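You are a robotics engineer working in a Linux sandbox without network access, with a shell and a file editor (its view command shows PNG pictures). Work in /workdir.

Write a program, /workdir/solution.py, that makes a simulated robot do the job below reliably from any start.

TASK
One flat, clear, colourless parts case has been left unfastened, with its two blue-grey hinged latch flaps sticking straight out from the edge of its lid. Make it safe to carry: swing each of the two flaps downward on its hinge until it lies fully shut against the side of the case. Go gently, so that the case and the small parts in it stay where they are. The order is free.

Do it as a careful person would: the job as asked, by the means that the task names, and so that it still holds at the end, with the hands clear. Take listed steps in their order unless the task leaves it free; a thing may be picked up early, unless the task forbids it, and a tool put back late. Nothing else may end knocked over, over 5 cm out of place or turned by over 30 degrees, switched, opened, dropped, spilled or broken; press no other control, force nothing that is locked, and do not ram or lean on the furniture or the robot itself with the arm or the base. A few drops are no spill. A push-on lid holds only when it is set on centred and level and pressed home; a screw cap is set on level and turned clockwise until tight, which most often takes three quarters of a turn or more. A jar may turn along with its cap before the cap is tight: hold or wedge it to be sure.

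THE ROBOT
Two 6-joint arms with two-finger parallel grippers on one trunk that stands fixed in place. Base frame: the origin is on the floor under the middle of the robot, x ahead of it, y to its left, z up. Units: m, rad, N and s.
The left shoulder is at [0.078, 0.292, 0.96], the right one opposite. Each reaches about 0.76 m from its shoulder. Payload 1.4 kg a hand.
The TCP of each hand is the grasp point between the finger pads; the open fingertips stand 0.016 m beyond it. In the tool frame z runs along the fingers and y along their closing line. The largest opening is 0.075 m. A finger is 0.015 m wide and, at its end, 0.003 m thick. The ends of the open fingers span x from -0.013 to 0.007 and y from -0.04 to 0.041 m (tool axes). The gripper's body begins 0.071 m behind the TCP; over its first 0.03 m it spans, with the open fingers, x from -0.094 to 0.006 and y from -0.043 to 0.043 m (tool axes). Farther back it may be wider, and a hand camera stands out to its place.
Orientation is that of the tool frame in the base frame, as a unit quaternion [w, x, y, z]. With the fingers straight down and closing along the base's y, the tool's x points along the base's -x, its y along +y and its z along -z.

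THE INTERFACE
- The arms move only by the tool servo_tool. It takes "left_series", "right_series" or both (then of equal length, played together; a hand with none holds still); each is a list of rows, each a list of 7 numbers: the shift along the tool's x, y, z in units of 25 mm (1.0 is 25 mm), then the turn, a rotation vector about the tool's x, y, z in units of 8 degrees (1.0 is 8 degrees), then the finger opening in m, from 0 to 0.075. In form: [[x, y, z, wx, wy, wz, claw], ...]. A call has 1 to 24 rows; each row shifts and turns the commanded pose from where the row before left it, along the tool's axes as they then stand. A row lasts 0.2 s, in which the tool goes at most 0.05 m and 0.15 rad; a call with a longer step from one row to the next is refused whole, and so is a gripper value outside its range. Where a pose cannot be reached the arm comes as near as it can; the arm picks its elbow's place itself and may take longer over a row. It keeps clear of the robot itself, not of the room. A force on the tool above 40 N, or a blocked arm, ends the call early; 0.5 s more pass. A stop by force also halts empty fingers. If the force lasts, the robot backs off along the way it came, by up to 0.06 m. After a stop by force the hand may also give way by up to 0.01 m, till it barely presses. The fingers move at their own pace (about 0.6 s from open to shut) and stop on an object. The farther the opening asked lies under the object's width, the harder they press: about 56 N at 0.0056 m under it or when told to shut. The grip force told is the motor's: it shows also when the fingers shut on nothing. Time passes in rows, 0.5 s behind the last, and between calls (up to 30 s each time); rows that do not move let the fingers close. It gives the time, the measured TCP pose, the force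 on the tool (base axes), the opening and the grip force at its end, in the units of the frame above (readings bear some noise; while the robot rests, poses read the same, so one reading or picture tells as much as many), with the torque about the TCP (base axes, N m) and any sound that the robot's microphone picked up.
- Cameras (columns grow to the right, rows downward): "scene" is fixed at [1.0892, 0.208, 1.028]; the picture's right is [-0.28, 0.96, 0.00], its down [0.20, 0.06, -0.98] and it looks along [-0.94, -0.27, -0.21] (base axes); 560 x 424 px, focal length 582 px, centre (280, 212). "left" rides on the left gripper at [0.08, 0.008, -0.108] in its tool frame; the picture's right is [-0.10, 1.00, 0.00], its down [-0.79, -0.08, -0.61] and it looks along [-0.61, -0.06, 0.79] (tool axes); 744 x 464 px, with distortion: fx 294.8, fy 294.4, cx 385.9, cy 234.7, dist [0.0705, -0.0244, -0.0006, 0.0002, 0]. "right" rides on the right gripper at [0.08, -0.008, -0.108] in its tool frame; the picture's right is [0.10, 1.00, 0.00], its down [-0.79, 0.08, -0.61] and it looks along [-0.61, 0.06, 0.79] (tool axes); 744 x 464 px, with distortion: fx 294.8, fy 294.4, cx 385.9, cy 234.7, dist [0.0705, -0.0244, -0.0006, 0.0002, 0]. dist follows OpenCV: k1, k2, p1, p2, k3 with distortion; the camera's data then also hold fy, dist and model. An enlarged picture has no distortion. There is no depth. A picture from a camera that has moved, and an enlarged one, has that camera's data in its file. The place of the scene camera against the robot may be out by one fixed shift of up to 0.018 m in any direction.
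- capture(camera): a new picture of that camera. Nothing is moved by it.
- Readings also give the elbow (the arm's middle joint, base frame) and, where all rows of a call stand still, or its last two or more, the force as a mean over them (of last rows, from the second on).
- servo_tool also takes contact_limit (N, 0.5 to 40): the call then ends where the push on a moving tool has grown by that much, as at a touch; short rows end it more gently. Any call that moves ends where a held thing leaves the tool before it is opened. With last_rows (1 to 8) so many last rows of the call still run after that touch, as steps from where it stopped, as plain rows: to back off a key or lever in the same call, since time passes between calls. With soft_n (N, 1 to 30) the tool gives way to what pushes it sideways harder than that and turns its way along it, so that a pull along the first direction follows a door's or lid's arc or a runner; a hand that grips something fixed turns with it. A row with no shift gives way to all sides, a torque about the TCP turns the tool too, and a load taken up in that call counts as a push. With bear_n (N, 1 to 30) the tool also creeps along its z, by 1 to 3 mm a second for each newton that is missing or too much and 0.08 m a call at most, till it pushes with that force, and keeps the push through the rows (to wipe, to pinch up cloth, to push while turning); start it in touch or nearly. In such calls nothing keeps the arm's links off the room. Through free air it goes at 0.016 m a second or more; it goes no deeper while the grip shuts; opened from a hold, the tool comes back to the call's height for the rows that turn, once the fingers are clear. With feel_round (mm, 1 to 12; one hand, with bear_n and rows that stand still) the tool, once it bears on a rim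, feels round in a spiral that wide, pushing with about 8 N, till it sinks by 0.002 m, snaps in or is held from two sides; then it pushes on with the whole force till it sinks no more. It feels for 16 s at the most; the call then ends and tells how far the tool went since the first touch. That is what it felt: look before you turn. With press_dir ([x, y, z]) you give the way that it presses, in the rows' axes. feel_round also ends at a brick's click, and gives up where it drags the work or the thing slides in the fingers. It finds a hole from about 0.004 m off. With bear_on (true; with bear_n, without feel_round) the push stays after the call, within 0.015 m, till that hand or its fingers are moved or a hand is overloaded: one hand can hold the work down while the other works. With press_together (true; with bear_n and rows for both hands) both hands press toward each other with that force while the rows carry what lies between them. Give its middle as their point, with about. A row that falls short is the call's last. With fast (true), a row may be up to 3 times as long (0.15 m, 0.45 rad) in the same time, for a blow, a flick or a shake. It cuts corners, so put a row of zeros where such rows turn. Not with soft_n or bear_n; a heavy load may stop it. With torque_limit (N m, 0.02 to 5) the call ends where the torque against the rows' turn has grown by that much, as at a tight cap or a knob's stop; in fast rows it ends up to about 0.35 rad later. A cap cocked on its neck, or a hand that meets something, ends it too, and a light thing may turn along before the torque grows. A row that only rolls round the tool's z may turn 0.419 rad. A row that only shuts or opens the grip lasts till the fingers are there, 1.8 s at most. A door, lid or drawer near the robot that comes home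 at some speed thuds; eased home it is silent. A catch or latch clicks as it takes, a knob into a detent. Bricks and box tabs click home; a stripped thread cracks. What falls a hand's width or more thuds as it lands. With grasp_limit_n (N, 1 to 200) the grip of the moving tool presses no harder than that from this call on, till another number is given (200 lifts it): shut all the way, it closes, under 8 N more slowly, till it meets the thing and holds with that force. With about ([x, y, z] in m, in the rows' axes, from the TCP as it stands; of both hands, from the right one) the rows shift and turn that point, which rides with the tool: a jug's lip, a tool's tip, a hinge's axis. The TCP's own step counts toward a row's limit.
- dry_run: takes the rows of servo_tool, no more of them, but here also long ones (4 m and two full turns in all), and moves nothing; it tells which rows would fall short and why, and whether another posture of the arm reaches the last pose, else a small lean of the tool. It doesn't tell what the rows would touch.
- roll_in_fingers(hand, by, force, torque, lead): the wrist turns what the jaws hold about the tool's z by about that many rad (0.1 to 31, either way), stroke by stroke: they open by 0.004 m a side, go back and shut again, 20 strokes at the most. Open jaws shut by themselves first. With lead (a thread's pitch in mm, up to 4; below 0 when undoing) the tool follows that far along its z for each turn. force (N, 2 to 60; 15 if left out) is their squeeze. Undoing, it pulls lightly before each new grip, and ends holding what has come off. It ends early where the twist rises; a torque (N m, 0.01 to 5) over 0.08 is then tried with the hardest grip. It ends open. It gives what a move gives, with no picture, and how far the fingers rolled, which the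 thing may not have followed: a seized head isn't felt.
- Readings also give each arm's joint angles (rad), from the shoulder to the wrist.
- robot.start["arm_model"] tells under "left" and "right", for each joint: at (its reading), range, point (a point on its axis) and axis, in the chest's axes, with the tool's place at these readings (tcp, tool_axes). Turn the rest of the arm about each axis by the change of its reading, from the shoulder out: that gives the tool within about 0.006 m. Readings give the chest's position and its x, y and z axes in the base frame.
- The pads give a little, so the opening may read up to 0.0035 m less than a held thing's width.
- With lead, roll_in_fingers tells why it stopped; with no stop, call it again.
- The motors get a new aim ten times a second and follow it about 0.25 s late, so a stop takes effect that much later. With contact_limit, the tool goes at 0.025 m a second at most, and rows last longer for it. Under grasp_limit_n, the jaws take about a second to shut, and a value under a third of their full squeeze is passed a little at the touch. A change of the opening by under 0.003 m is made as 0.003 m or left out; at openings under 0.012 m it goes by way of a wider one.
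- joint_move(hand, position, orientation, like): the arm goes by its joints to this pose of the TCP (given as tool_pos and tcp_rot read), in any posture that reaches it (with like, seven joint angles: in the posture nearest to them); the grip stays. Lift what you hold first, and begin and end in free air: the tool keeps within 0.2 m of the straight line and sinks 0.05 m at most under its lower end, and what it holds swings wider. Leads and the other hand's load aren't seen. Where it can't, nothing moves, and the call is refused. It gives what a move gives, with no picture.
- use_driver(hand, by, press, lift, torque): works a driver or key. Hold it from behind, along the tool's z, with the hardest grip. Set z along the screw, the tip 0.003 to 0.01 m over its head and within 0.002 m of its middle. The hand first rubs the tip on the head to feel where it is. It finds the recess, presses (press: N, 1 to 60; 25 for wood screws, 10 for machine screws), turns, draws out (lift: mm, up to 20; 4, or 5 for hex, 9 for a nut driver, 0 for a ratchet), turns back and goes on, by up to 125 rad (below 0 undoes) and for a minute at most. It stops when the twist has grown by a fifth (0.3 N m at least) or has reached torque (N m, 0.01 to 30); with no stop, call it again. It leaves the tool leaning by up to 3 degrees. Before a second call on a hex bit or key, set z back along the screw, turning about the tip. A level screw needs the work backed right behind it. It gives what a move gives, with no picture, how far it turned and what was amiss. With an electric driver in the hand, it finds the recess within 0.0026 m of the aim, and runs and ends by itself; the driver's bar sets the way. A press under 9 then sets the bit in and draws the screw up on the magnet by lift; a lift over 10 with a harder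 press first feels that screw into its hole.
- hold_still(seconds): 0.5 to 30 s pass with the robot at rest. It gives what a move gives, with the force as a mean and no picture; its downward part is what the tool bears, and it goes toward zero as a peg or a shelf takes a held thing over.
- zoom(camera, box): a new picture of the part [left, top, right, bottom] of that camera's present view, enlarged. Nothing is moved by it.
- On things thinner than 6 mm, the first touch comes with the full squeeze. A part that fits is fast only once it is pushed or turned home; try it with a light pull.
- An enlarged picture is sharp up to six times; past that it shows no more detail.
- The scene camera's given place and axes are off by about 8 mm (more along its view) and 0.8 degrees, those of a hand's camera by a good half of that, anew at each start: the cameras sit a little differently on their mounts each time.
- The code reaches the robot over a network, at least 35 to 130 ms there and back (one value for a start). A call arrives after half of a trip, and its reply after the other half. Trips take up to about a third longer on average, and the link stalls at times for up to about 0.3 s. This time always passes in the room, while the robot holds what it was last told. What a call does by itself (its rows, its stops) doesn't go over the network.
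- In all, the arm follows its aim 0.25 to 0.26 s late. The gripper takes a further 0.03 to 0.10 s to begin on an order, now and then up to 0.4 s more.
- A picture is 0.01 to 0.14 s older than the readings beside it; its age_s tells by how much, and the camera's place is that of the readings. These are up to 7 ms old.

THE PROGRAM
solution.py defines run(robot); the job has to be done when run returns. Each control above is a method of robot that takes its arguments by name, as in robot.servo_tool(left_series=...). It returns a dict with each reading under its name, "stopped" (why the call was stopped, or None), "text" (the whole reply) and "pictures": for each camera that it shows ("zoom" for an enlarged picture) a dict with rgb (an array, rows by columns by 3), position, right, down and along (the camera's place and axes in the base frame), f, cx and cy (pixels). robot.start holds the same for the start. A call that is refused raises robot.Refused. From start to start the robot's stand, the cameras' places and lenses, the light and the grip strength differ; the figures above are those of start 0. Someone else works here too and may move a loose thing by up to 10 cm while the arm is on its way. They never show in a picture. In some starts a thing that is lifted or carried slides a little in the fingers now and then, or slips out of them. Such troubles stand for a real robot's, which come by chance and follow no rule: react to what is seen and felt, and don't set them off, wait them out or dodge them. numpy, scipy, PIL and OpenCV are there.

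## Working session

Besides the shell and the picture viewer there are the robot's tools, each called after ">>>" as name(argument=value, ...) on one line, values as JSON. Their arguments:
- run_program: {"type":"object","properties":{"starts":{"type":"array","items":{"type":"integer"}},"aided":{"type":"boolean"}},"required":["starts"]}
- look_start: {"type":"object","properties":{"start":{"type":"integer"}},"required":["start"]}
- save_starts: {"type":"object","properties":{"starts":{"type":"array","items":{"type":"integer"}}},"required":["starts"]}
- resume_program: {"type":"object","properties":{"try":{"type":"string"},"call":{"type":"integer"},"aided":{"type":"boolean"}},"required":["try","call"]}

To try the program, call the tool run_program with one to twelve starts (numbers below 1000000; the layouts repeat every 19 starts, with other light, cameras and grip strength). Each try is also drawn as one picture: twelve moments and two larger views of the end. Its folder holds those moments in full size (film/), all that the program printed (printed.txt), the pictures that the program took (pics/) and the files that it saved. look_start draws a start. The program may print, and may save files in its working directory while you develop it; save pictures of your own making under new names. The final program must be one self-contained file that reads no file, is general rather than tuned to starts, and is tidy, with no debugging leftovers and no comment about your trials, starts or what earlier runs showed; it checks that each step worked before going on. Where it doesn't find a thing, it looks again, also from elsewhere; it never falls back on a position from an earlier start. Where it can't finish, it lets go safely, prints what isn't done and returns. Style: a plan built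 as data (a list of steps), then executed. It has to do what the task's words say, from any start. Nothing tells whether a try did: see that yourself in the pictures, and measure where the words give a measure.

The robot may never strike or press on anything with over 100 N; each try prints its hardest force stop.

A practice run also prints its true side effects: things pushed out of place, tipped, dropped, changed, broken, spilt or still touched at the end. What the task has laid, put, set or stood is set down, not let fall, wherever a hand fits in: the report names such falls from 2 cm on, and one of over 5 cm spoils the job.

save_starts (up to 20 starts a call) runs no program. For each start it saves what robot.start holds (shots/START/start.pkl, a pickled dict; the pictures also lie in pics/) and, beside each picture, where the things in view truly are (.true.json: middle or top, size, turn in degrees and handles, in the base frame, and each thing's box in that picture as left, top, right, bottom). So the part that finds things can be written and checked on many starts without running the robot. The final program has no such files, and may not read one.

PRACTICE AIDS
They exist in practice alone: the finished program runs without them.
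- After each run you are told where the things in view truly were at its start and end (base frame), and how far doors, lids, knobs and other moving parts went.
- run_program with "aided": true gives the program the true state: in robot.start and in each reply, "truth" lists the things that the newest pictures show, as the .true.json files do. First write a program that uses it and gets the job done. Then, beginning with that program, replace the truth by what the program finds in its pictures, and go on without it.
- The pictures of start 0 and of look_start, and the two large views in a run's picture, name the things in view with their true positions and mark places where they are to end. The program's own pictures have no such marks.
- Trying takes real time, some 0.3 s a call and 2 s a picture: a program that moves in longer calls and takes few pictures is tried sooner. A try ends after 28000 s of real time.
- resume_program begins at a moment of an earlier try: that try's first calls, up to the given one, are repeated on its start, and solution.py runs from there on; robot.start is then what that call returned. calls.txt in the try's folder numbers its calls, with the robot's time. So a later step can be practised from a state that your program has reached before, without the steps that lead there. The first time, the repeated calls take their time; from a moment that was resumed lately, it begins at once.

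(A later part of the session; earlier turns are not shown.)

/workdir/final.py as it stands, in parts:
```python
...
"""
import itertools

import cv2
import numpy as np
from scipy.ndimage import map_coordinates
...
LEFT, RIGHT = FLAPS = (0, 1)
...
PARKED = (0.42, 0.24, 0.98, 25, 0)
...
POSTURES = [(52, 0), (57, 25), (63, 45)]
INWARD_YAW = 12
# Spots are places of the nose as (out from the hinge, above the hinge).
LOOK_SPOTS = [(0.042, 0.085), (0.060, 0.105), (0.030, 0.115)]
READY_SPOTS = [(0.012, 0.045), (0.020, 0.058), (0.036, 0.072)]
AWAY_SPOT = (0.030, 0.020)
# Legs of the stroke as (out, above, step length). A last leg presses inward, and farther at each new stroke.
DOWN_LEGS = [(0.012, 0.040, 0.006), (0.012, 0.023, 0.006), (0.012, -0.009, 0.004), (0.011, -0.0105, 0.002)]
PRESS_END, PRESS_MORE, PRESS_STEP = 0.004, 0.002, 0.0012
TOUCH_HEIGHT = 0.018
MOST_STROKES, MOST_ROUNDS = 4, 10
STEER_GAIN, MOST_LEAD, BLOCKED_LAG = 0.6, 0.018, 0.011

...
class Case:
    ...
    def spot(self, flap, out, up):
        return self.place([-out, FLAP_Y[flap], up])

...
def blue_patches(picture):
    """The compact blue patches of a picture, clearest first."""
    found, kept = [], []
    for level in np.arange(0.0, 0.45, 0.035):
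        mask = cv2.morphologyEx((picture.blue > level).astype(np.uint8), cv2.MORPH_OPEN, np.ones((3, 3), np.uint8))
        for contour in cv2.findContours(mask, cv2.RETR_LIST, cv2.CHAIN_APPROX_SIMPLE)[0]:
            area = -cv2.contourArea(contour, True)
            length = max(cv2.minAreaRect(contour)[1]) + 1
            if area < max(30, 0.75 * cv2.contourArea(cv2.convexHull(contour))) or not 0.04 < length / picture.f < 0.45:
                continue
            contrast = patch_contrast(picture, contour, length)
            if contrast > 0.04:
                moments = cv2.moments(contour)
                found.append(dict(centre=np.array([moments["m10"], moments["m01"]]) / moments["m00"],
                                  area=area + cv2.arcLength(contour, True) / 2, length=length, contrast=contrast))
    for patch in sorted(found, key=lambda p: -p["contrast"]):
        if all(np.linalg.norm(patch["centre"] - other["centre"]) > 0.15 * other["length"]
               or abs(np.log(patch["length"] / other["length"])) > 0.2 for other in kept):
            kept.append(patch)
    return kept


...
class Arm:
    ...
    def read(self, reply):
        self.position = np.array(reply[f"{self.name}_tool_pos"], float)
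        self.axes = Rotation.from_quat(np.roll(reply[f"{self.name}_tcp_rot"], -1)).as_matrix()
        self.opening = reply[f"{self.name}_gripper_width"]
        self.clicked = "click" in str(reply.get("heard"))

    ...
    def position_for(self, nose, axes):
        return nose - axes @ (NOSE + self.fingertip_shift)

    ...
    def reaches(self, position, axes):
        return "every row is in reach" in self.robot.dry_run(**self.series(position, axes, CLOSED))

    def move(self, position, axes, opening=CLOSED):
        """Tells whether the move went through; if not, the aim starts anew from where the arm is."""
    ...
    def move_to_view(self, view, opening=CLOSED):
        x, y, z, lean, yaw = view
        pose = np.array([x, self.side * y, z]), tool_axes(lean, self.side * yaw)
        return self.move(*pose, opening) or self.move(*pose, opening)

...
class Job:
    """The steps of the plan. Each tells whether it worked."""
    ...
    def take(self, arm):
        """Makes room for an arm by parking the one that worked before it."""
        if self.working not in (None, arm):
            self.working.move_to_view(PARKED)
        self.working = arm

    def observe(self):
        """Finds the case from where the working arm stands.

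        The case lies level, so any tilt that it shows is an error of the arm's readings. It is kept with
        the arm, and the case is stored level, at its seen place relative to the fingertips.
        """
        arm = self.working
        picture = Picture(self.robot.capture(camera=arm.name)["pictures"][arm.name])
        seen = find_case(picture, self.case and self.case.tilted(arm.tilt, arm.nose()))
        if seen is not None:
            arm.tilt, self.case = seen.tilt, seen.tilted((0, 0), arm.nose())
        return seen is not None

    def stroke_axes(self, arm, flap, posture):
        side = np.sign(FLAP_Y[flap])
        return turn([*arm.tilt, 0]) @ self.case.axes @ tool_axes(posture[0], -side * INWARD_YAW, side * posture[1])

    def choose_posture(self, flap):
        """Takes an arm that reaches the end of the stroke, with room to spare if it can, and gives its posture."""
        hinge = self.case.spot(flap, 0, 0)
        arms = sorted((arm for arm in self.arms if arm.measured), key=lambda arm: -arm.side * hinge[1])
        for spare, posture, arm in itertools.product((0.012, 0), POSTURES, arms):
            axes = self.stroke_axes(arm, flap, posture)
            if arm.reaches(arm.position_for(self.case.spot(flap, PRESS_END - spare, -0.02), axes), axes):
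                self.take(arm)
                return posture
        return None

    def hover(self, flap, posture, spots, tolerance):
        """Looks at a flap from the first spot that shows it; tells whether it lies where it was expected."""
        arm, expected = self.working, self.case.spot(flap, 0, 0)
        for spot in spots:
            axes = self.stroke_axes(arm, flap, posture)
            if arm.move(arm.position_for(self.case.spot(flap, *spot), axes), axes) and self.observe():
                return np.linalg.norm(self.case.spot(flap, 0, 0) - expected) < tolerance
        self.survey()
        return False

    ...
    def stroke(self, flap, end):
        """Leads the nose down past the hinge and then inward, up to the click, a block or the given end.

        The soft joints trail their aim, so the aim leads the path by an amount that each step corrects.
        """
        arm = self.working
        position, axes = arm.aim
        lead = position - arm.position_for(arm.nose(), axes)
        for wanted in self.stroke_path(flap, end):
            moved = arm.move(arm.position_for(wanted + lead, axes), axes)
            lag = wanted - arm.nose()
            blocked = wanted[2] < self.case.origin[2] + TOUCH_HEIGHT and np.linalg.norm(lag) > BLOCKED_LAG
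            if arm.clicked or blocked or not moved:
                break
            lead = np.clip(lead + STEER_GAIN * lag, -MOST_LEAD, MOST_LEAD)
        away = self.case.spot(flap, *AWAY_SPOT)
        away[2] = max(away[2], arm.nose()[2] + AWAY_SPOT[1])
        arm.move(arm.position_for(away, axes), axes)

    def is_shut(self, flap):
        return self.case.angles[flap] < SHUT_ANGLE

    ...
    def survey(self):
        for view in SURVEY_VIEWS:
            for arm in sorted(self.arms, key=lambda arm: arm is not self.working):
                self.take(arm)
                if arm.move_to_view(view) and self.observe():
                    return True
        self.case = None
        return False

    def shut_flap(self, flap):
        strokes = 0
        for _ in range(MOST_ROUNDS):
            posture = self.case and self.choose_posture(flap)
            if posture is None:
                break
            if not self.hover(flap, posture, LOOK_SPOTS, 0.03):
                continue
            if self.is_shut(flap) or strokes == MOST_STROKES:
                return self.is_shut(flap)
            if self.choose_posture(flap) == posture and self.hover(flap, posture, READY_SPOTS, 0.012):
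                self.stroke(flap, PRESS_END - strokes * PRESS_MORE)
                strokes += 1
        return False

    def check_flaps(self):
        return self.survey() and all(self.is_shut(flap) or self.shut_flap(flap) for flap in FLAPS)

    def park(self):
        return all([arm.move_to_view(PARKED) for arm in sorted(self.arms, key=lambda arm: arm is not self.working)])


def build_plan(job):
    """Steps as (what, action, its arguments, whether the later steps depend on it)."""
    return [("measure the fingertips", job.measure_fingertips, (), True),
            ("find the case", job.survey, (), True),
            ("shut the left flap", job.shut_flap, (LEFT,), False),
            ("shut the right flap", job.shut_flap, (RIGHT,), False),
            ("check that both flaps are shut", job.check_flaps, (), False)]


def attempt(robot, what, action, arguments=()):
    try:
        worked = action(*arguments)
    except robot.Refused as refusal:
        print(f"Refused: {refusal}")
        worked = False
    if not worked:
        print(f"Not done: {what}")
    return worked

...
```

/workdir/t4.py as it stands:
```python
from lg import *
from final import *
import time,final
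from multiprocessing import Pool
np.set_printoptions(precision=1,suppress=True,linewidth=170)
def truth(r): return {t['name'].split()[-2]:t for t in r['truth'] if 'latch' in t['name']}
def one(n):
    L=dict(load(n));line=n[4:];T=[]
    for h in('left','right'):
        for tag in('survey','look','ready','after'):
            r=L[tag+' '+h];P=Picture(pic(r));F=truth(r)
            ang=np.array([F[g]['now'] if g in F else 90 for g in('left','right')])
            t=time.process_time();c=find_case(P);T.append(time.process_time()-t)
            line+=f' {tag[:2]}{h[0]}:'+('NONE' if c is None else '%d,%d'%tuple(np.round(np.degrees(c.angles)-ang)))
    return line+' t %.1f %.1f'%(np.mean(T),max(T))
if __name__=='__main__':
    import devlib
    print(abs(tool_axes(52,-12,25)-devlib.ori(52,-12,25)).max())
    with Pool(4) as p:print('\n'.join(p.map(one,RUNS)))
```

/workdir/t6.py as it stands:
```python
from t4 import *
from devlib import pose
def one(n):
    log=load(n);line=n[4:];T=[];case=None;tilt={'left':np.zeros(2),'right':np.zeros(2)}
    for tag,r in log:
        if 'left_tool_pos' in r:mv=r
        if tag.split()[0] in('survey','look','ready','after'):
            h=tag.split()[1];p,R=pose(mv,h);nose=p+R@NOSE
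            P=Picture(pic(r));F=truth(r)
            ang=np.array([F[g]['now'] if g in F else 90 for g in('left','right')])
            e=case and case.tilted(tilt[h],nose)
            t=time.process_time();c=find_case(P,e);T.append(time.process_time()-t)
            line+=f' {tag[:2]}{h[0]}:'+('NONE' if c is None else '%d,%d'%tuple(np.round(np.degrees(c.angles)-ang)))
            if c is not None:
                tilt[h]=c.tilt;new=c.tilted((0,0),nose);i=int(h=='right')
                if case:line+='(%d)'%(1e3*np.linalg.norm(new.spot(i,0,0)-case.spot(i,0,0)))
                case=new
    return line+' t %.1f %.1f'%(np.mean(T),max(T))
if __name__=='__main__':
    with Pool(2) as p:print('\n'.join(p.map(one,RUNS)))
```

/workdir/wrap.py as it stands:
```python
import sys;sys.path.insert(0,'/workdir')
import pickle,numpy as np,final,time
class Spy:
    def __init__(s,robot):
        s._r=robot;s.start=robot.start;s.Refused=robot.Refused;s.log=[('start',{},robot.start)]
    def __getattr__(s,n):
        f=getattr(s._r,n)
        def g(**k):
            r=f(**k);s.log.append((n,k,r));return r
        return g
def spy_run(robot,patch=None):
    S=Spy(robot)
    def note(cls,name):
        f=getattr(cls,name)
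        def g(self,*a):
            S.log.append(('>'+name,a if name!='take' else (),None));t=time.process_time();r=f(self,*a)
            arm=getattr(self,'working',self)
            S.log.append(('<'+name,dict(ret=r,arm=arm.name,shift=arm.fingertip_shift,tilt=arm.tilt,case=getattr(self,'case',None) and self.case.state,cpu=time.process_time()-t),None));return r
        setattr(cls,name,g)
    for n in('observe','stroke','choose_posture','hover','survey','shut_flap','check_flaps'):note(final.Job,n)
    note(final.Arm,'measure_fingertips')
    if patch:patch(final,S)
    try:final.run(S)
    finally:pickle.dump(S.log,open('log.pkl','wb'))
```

>>> run_program(starts=[0,1,4,5,9], aided=true)

```text
start 0: the program ran to its end; ended at 78 s after 80 calls; force stops 0; side effects: none; picture: runs/010_start0/film.png
truly, at the start (base frame, m): upper clear parts case left latch middle [0.626, 0.13, 0.797], turned to 90.0 degrees (shut 0.0, open 90.0); upper clear parts case right latch middle [0.626, -0.03, 0.797], turned to 90.0 degrees (shut 0.0, open 90.0); wheel hex middle [0.673, 0.134, 0.756], turned -113.0 degrees; wheel hex middle [0.675, 0.166, 0.756], turned -105.0 degrees; wheel hex middle [0.675, 0.067, 0.756], turned -96.0 degrees; wheel hex middle [0.673, 0.035, 0.756], turned -80.0 degrees; wheel hex middle [0.699, 0.149, 0.756], turned -104.0 degrees; wheel hex middle [0.699, 0.05, 0.756], turned -98.0 degrees; brass pinion middle [0.673, -0.064, 0.757], turned -98.0 degrees; brass pinion middle [0.675, -0.032, 0.757], turned -71.0 degrees; upper clear parts case lid middle [0.73, 0.05, 0.794], turned to -0.0 degrees (shut 0.0, open 115.0); upper clear parts case middle [0.728, 0.05, 0.77], turned -90.0 degrees; brass pinion middle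 [0.699, -0.049, 0.757], turned -97.0 degrees; cream spur gear middle [0.772, 0.149, 0.757], turned -90.0 degrees; rod end middle [0.767, 0.067, 0.755], turned -94.0 degrees; rod end middle [0.765, 0.035, 0.755], turned -81.0 degrees
truly, at the end (base frame, m): upper clear parts case left latch middle [0.625, 0.085, 0.783], turned to 0.0 degrees (shut 0.0, open 90.0); upper clear parts case right latch middle [0.641, -0.075, 0.783], turned to 0.1 degrees (shut 0.0, open 90.0); wheel hex middle [0.664, 0.127, 0.756], turned -99.0 degrees; wheel hex middle [0.665, 0.095, 0.756], turned -107.0 degrees; brass pinion middle [0.683, -0.103, 0.757], turned -92.0 degrees; wheel hex middle [0.69, 0.113, 0.756], turned -98.0 degrees; brass pinion middle [0.682, -0.071, 0.757], turned -65.0 degrees; brass pinion middle [0.708, -0.086, 0.757], turned -91.0 degrees; wheel hex middle [0.674, 0.029, 0.756], turned -90.0 degrees; wheel hex middle [0.674, -0.003, 0.756], turned -74.0 degrees; wheel hex middle [0.699, 0.014, 0.756], turned -92.0 degrees; upper clear parts case lid middle [0.73, 0.015, 0.794], turned to -0.0 degrees (shut 0.0, open 115.0); cream spur gear middle [0.764, 0.119, 0.757], turned -84.0 degrees; upper clear parts case middle [0.728, 0.015, 0.77], turned -84.0 degrees
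truly, parts that move: upper clear parts case left latch turns from 0 (shut) to 90 (open) degrees: 90 at the start, 0 to 90 on the way, 0 at the end; upper clear parts case right latch turns from 0 (shut) to 90 (open) degrees: 90 at the start, 0.1 to 90 on the way, 0.1 at the end; upper clear parts case lid turns from 0 (shut) to 115 (open) degrees: -0 at the start, -0 to -0 on the way, -0 at the end; servo spline turns from -60 (shut) to 60 (open) degrees: -0 at the start, -0 to -0 on the way, -0 at the end
variant 0

start 1: the program ran to its end; ended at 77 s after 76 calls; force stops 0; side effects: none; picture: runs/010_start1/film.png
truly, at the start (base frame, m): upper clear parts case left latch middle [0.626, 0.08, 0.797], turned to 90.0 degrees (shut 0.0, open 90.0); upper clear parts case right latch middle [0.626, -0.081, 0.797], turned to 90.0 degrees (shut 0.0, open 90.0); brass pinion middle [0.673, -0.115, 0.757], turned -98.0 degrees; brass pinion middle [0.675, -0.083, 0.757], turned -71.0 degrees; brass pinion middle [0.699, -0.1, 0.757], turned -97.0 degrees; wheel hex middle [0.673, -0.015, 0.756], turned -80.0 degrees; wheel hex middle [0.675, 0.116, 0.756], turned -105.0 degrees; wheel hex middle [0.673, 0.084, 0.756], turned -113.0 degrees; wheel hex middle [0.675, 0.017, 0.756], turned -96.0 degrees; wheel hex middle [0.699, 0.0, 0.756], turned -98.0 degrees
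truly, at the end (base frame, m): upper clear parts case left latch middle [0.638, 0.1, 0.783], turned to 0.0 degrees (shut 0.0, open 90.0); upper clear parts case right latch middle [0.63, -0.06, 0.783], turned to 0.1 degrees (shut 0.0, open 90.0); brass pinion middle [0.669, -0.097, 0.757], turned -100.0 degrees; wheel hex middle [0.682, 0.134, 0.756], turned -108.0 degrees; wheel hex middle [0.678, 0.102, 0.756], turned -115.0 degrees; brass pinion middle [0.672, -0.065, 0.757], turned -74.0 degrees; brass pinion middle [0.695, -0.083, 0.757], turned -99.0 degrees; wheel hex middle [0.705, 0.116, 0.756], turned -107.0 degrees; wheel hex middle [0.677, 0.035, 0.756], turned -99.0 degrees; wheel hex middle [0.673, 0.003, 0.756], turned -83.0 degrees; wheel hex middle [0.7, 0.016, 0.756], turned -101.0 degrees; upper clear parts case lid middle [0.732, 0.015, 0.794], turned to -0.0 degrees (shut 0.0, open 115.0); cream spur gear middle [0.769, -0.087, 0.757], turned -93.0 degrees; upper clear parts case middle [0.73, 0.015, 0.77], turned -93.0 degrees; cream spur gear middle [0.779, 0.112, 0.757], turned -93.0 degrees
truly, parts that move: upper clear parts case left latch turns from 0 (shut) to 90 (open) degrees: 90 at the start, 0 to 90 on the way, 0 at the end; upper clear parts case right latch turns from 0 (shut) to 90 (open) degrees: 90 at the start, 0.1 to 90 on the way, 0.1 at the end; upper clear parts case lid turns from 0 (shut) to 115 (open) degrees: -0 at the start, -0 to -0 on the way, -0 at the end; servo spline turns from -60 (shut) to 60 (open) degrees: -0 at the start, -0 to -0 on the way, -0 at the end
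variant 1

start 4: the program ran to its end; ended at 76 s after 78 calls; force stops 0; side effects: case was pushed out of place; picture: runs/010_start4/film.png
truly, at the start (base frame, m): upper clear parts case left latch middle [0.626, 0.13, 0.797], turned to 90.0 degrees (shut 0.0, open 90.0); upper clear parts case right latch middle [0.626, -0.031, 0.797], turned to 90.0 degrees (shut 0.0, open 90.0); brass pinion middle [0.673, -0.065, 0.757], turned -98.0 degrees; brass pinion middle [0.675, -0.033, 0.757], turned -71.0 degrees; brass pinion middle [0.699, -0.05, 0.757], turned -97.0 degrees; wheel hex middle [0.673, 0.035, 0.756], turned -80.0 degrees; wheel hex middle [0.675, 0.067, 0.756], turned -96.0 degrees; wheel hex middle [0.699, 0.05, 0.756], turned -98.0 degrees; upper clear parts case lid middle [0.73, 0.05, 0.794], turned to -0.0 degrees (shut 0.0, open 115.0); wheel hex middle [0.675, 0.166, 0.756], turned -105.0 degrees; upper clear parts case middle [0.728, 0.05, 0.77], turned -90.0 degrees; cream spur gear middle [0.772, -0.05, 0.757], turned -90.0 degrees
truly, at the end (base frame, m): upper clear parts case left latch middle [0.64, 0.066, 0.783], turned to -0.0 degrees (shut 0.0, open 90.0); upper clear parts case right latch middle [0.658, -0.094, 0.783], turned to 0.1 degrees (shut 0.0, open 90.0); wheel hex middle [0.678, 0.107, 0.756], turned -99.0 degrees; brass pinion middle [0.7, -0.123, 0.757], turned -92.0 degrees; wheel hex middle [0.679, 0.075, 0.756], turned -106.0 degrees; brass pinion middle [0.699, -0.091, 0.757], turned -65.0 degrees; wheel hex middle [0.704, 0.093, 0.756], turned -98.0 degrees; brass pinion middle [0.725, -0.105, 0.757], turned -91.0 degrees; wheel hex middle [0.69, -0.024, 0.756], turned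 -74.0 degrees; wheel hex middle [0.688, 0.008, 0.756], turned -90.0 degrees; wheel hex middle [0.714, -0.006, 0.756], turned -92.0 degrees; cream spur gear middle [0.777, 0.1, 0.757], turned -84.0 degrees; upper clear parts case lid middle [0.746, -0.004, 0.794], turned to -0.0 degrees (shut 0.0, open 115.0)
truly, parts that move: upper clear parts case left latch turns from 0 (shut) to 90 (open) degrees: 90 at the start, -0 to 90 on the way, -0 at the end; upper clear parts case right latch turns from 0 (shut) to 90 (open) degrees: 90 at the start, 0.1 to 90 on the way, 0.1 at the end; upper clear parts case lid turns from 0 (shut) to 115 (open) degrees: -0 at the start, -0 to -0 on the way, -0 at the end; servo spline turns from -60 (shut) to 60 (open) degrees: -0 at the start, -0 to -0 on the way, -0 at the end
variant 0

start 5: the program ran to its end; ended at 74 s after 76 calls; force stops 0; side effects: none; picture: runs/010_start5/film.png
truly, at the start (base frame, m): upper clear parts case left latch middle [0.626, 0.08, 0.797], turned to 90.0 degrees (shut 0.0, open 90.0); upper clear parts case right latch middle [0.626, -0.081, 0.797], turned to 90.0 degrees (shut 0.0, open 90.0); brass pinion middle [0.673, -0.115, 0.757], turned -98.0 degrees; brass pinion middle [0.675, -0.083, 0.757], turned -71.0 degrees; brass pinion middle [0.699, -0.1, 0.757], turned -97.0 degrees; wheel hex middle [0.673, -0.015, 0.756], turned -80.0 degrees; wheel hex middle [0.673, 0.084, 0.756], turned -113.0 degrees; wheel hex middle [0.675, 0.116, 0.756], turned -105.0 degrees; wheel hex middle [0.675, 0.017, 0.756], turned -96.0 degrees; wheel hex middle [0.699, 0.099, 0.756], turned -104.0 degrees; wheel hex middle [0.699, 0.0, 0.756], turned -98.0 degrees
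truly, at the end (base frame, m): upper clear parts case left latch middle [0.641, 0.106, 0.783], turned to 0.0 degrees (shut 0.0, open 90.0); upper clear parts case right latch middle [0.633, -0.055, 0.783], turned to 0.1 degrees (shut 0.0, open 90.0); brass pinion middle [0.672, -0.091, 0.757], turned -100.0 degrees; wheel hex middle [0.685, 0.139, 0.756], turned -108.0 degrees; wheel hex middle [0.681, 0.107, 0.756], turned -115.0 degrees; brass pinion middle [0.675, -0.059, 0.757], turned -74.0 degrees; brass pinion middle [0.698, -0.077, 0.757], turned -100.0 degrees; wheel hex middle [0.708, 0.121, 0.756], turned -107.0 degrees; wheel hex middle [0.68, 0.04, 0.756], turned -99.0 degrees; wheel hex middle [0.676, 0.008, 0.756], turned -82.0 degrees; wheel hex middle [0.703, 0.022, 0.756], turned -101.0 degrees; upper clear parts case lid middle [0.734, 0.021, 0.794], turned to -0.0 degrees (shut 0.0, open 115.0); cream spur gear middle [0.772, -0.081, 0.757], turned -93.0 degrees; upper clear parts case middle [0.733, 0.021, 0.77], turned -93.0 degrees; cream spur gear middle [0.781, 0.118, 0.757], turned -93.0 degrees
truly, parts that move: upper clear parts case left latch turns from 0 (shut) to 90 (open) degrees: 90 at the start, 0 to 90 on the way, 0 at the end; upper clear parts case right latch turns from 0 (shut) to 90 (open) degrees: 90 at the start, 0.1 to 90 on the way, 0.1 at the end; upper clear parts case lid turns from 0 (shut) to 115 (open) degrees: -0 at the start, -0 to -0 on the way, -0 at the end; servo spline turns from -60 (shut) to 60 (open) degrees: -0 at the start, -0 to -0 on the way, -0 at the end
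variant 1

start 9: the program ran to its end; ended at 78 s after 81 calls; force stops 0; side effects: none; picture: runs/010_start9/film.png
truly, at the start (base frame, m): upper clear parts case left latch middle [0.626, 0.08, 0.797], turned to 90.0 degrees (shut 0.0, open 90.0); upper clear parts case right latch middle [0.626, -0.081, 0.797], turned to 90.0 degrees (shut 0.0, open 90.0); wheel hex middle [0.675, 0.116, 0.756], turned -105.0 degrees; wheel hex middle [0.673, 0.084, 0.756], turned -113.0 degrees; wheel hex middle [0.699, 0.099, 0.756], turned -104.0 degrees; wheel hex middle [0.675, 0.017, 0.756], turned -96.0 degrees; wheel hex middle [0.673, -0.015, 0.756], turned -80.0 degrees; wheel hex middle [0.699, 0.0, 0.756], turned -98.0 degrees; upper clear parts case lid middle [0.73, 0.0, 0.794], turned to -0.0 degrees (shut 0.0, open 115.0); brass pinion middle [0.673, -0.115, 0.757], turned -98.0 degrees; brass pinion middle [0.675, -0.083, 0.757], turned -71.0 degrees; upper clear parts case middle [0.728, 0.0, 0.77], turned -90.0 degrees
truly, at the end (base frame, m): upper clear parts case left latch middle [0.645, 0.116, 0.783], turned to 0.0 degrees (shut 0.0, open 90.0); upper clear parts case right latch middle [0.633, -0.045, 0.783], turned to 0.1 degrees (shut 0.0, open 90.0); wheel hex middle [0.689, 0.148, 0.756], turned -109.0 degrees; wheel hex middle [0.685, 0.116, 0.756], turned -117.0 degrees; brass pinion middle [0.671, -0.083, 0.757], turned -102.0 degrees; wheel hex middle [0.712, 0.129, 0.756], turned -108.0 degrees; brass pinion middle [0.675, -0.051, 0.757], turned -75.0 degrees; wheel hex middle [0.682, 0.048, 0.756], turned -100.0 degrees; brass pinion middle [0.698, -0.07, 0.757], turned -101.0 degrees; wheel hex middle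 [0.678, 0.016, 0.756], turned -84.0 degrees; wheel hex middle [0.705, 0.029, 0.756], turned -102.0 degrees; upper clear parts case lid middle [0.736, 0.028, 0.794], turned to -0.0 degrees (shut 0.0, open 115.0); upper clear parts case middle [0.734, 0.028, 0.77], turned -94.0 degrees; cream spur gear middle [0.785, 0.124, 0.757], turned -94.0 degrees; cream spur gear middle [0.771, -0.075, 0.757], turned -94.0 degrees
truly, parts that move: upper clear parts case left latch turns from 0 (shut) to 90 (open) degrees: 90 at the start, 0 to 90 on the way, 0 at the end; upper clear parts case right latch turns from 0 (shut) to 90 (open) degrees: 90 at the start, 0.1 to 90 on the way, 0.1 at the end; upper clear parts case lid turns from 0 (shut) to 115 (open) degrees: -0 at the start, -0 to -0 on the way, -0 at the end; servo spline turns from -60 (shut) to 60 (open) degrees: -0 at the start, -0 to -0 on the way, -0 at the end
variant 1
```

```bash
cd /workdir && python3 rep.py 010 v
```

```text
010_start0 l3[ 2.8 -1.3  0.5] r2[-0.4 -1.2 -0.6] o90,89 REACH REACH REACH REACH o90,90 HOVERFAIL o90,90 o90,89 [l n17 end 12.2,-12.2 y0 click out@hinge 11.4..13.1] o-2,89 o1,91 o1,91 [r n15 end 9.5,-11.0 y0 click out@hinge 10.7..12.2] o1,-2 o1,-1  variant 0
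    23,51 17,51 15,49 13,45 10,42 11,38 11,30 12,23 11,18 11,15:86 12,12:72 12,7:55 12,3:44 13,-2:38 13,-7:24 15,-13:20 12,-12:0 35,25:0
    13,44 14,38 12,35 10,32 8,27 11,19 11,16:88 11,13:77 11,9:64 11,4:49 12,-1:41 12,-6:30 13,-11:22 14,-16:19 10,-11:0 29,15:0
010_start1 l2[ 0.6  1.5 -0.6] r2[0.5 3.7 2.6] o90,90 REACH REACH REACH REACH o91,90 o89,88 [l n15 end 10.7,-13.3 y0 click out@hinge 10.4..12.7] o-1,90 o1,91 o1,91 [r n18 end 8.5,-10.6 y1 click out@hinge 10.8..12.6] o0,-2 o1,-1  variant 1
    15,42 13,39 12,35 10,32 9,27 10,21 11,16:88 10,13:79 11,8:61 12,4:50 13,-2:40 13,-6:34 13,-11:23 14,-14:20 11,-13:0 27,17:0
    16,52 14,50 11,46 12,41 11,35 12,28 12,23 12,18 12,13:80 11,13:80 11,8:64 11,4:52 13,-1:44 13,-7:36 14,-11:29 13,-13:23 10,-11:16 8,-11:0 31,23:0
010_start4 l2[ 1.1 -0.8 -9.9] r2[  2.7  -2.4 -12.2] o90,90 REACH o91,90 HOVERFAIL o91,90 o90,89 [l n16 end 8.2,-9.5 y-1 click out@hinge 11.7..12.9] o-2,90 o0,91 o1,90 [r n16 end 8.7,-10.3 y0 click out@hinge 10.5..12.2] o0,-1 o0,-1  variant 0
    9,49 12,40 12,37 13,30 13,21 13,20 13,15:88 12,11:73 12,7:61 12,2:48 12,-1:40 11,-4:34 12,-9:19 12,-13:17 12,-13:17 8,-9:0 27,16:0
    13,43 12,42 10,38 9,33 12,24 12,18 11,16 11,15:84 11,8:62 11,3:48 11,1:45 12,-5:35 13,-10:25 14,-15:22 11,-13:15 9,-10:0 29,16:0
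010_start5 l2[-3.  -0.2 10.5] r2[-3.3  2.8  1.5] o90,89 REACH REACH REACH REACH o91,90 o89,89 [l n15 end 12.0,-13.3 y0 click out@hinge 10.5..12.2] o0,89 o1,91 o1,90 [r n18 end 8.4,-11.2 y0 click out@hinge 9.2..12.1] o1,-2 o1,-1  variant 1
    15,43 12,39 11,35 10,32 8,29 10,19 12,16:89 11,12:72 11,8:59 11,3:44 11,0:31 12,-5:17 14,-11:17 14,-14:16 12,-13:0 28,16:0
    18,41 17,40 13,38 13,34 12,29 11,23 10,22 9,18 11,14:79 11,8:65 12,4:54 12,-1:45 12,-5:38 12,-11:26 13,-12:25 12,-14:21 10,-12:16 8,-11:0 39,4:0
010_start9 l2[-9.6 -1.3 -1.1] r2[ 0.2  3.1 -4.6] o90,89 REACH REACH REACH REACH REACH o91,91 HOVERFAIL o87,87 o90,89 [l n17 end 11.1,-13.3 y1 click out@hinge 10.6..12.1] o-2,90 o0,91 o1,91 [r n18 end 8.8,-10.6 y1 click out@hinge 11.0..12.0] o1,-3 o0,-2  variant 1
    11,49 10,48 12,41 11,34 13,28 12,22 12,18 12,15:84 11,12:76 11,8:61 11,4:48 11,1:39 12,-3:30 12,-9:14 13,-14:14 13,-14:14 11,-13:0 27,16:0
    13,58 13,53 11,45 12,41 12,35 12,29 12,24 12,20 12,16:88 11,14:83 11,10:67 11,6:56 12,1:47 12,-3:39 13,-8:31 14,-12:25 12,-13:17 9,-11:0 31,28:0
```

```bash
cd /workdir && python3 - <<'EOF'
s=open('final.py').read()
s=s.replace("import itertools\n\nimport cv2","import itertools\nfrom collections import namedtuple\n\nimport cv2")
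s=s.replace("AWAY_SPOT = (0.030, 0.020)\n","")
s=s.replace("TOUCH_HEIGHT = 0.018\n","TOUCH_HEIGHT = 0.018\nRETREAT = np.array([-0.03, 0.0, 0.045])\n")
s=s.replace("np.arange(0.0, 0.45, 0.035)","np.arange(-0.14, 0.55, 0.035)")
old=s[s.index("        away = self.case.spot"):s.index("    def is_shut")]
s=s.replace(old,"        arm.move(arm.aim[0] + self.case.axes @ RETREAT, axes)\n\n")
old=s[s.index("    def choose_posture"):s.index("    def hover")]
s=s.replace(old,'''    def in_reach(self, arm, flap, posture, spare=0):
        axes = self.stroke_axes(arm, flap, posture)
        return arm.reaches(arm.position_for(self.case.spot(flap, PRESS_END - spare, -0.02), axes), axes)

    def choose_posture(self, flap):
        """Takes an arm that reaches the end of the stroke, with room to spare if it can, and gives its posture."""
        hinge = self.case.spot(flap, 0, 0)
        arms = sorted((arm for arm in self.arms if arm.measured), key=lambda arm: -arm.side * hinge[1])
        for spare, posture, arm in itertools.product((SPARE_REACH, 0), POSTURES, arms):
            if self.in_reach(arm, flap, posture, spare):
                self.take(arm)
                return posture
        return None

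''')
s=s.replace("INWARD_YAW = 12\n","INWARD_YAW = 12\nSPARE_REACH = 0.012\n")
s=s.replace("READY_SPOTS = [(0.012, 0.045), (0.020, 0.058), (0.036, 0.072)]\n","READY_SPOTS = [(0.012, 0.045), (0.020, 0.058), (0.036, 0.072)]\nLOOK_TOLERANCE, READY_TOLERANCE = 0.03, 0.012\n")
old=s[s.index("    def shut_flap"):]
s=s.replace(old,'''    def shut_flap(self, flap):
        """Looks, comes close, looks again and strokes, until a close look shows the flap shut."""
        strokes = 0
        for _ in range(MOST_ROUNDS):
            posture = self.case and self.choose_posture(flap)
            if posture is None:
                break
            if not self.hover(flap, posture, LOOK_SPOTS, LOOK_TOLERANCE):
                continue
            if self.is_shut(flap) or strokes == MOST_STROKES:
                return self.is_shut(flap)
            if self.in_reach(self.working, flap, posture) and self.hover(flap, posture, READY_SPOTS, READY_TOLERANCE):
                self.stroke(flap, PRESS_END - strokes * PRESS_MORE)
                strokes += 1
        return False

    def shut_flap_if_open(self, flap):
        return self.case is not None and (self.is_shut(flap) or self.shut_flap(flap))

    def park(self):
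        return all([arm.move_to_view(PARKED) for arm in self.working_first()])


Step = namedtuple("Step", "goal action arguments needed", defaults=((), False))

# A step that is needed ends the plan when it fails. Of two steps with one goal, the later has the last word.
PLAN = [Step("measure the fingertips", Job.measure_fingertips, needed=True),
        Step("find the case", Job.survey, needed=True),
        Step("shut the left flap", Job.shut_flap, (LEFT,)),
        Step("shut the right flap", Job.shut_flap, (RIGHT,)),
        Step("look the case over", Job.survey, needed=True),
        Step("shut the left flap", Job.shut_flap_if_open, (LEFT,)),
        Step("shut the right flap", Job.shut_flap_if_open, (RIGHT,))]
LAST_STEP = Step("take the hands clear", Job.park)


def execute(job, step):
    try:
        return step.action(job, *step.arguments)
    except job.robot.Refused as refusal:
        print(f"Refused while trying to {step.goal}: {refusal}")
        return False


def run(robot):
    job = Job(robot)
    done = {step.goal: False for step in PLAN}
    for step in PLAN:
        done[step.goal] = execute(job, step)
        if step.needed and not done[step.goal]:
            break
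    done[LAST_STEP.goal] = execute(job, LAST_STEP)
    left_over = [goal for goal, worked in done.items() if not worked]
    print("Not done: " + "; ".join(left_over) if left_over else "Both flaps are shut.")
''')
s=s.replace("            for arm in sorted(self.arms, key=lambda arm: arm is not self.working):\n","            for arm in self.working_first():\n")
s=s.replace('''    def observe(self):''','''    def working_first(self):
        return sorted(self.arms, key=lambda arm: arm is not self.working)

    def observe(self):''')
open('final.py','w').write(s)
w=open('wrap.py').read()
w=w.replace(",'survey','shut_flap','check_flaps')",")")
open('wrap.py','w').write(w)
EOF
cat > solution.py <<'EOF'
import sys;sys.path.insert(0,'/workdir')
from wrap import spy_run
def run(robot):
    spy_run(robot)
EOF
python3 -c "import final" && awk 'length>120' final.py; OMP_NUM_THREADS=1 OPENBLAS_NUM_THREADS=1 python3 t6.py | grep -o "NONE\|t [0-9.]* [0-9.]*$" | tr '\n' ' '
```

```text
t 1.0 1.4 t 1.0 1.4 t 0.8 1.1 t 1.2 2.4 t 0.9 1.6 t 0.9 1.9 t 1.0 2.2 NONE t 2.0 8.4 t 0.8 1.6 t 1.0 1.8 t 0.9 1.3 t 1.0 1.4 
```

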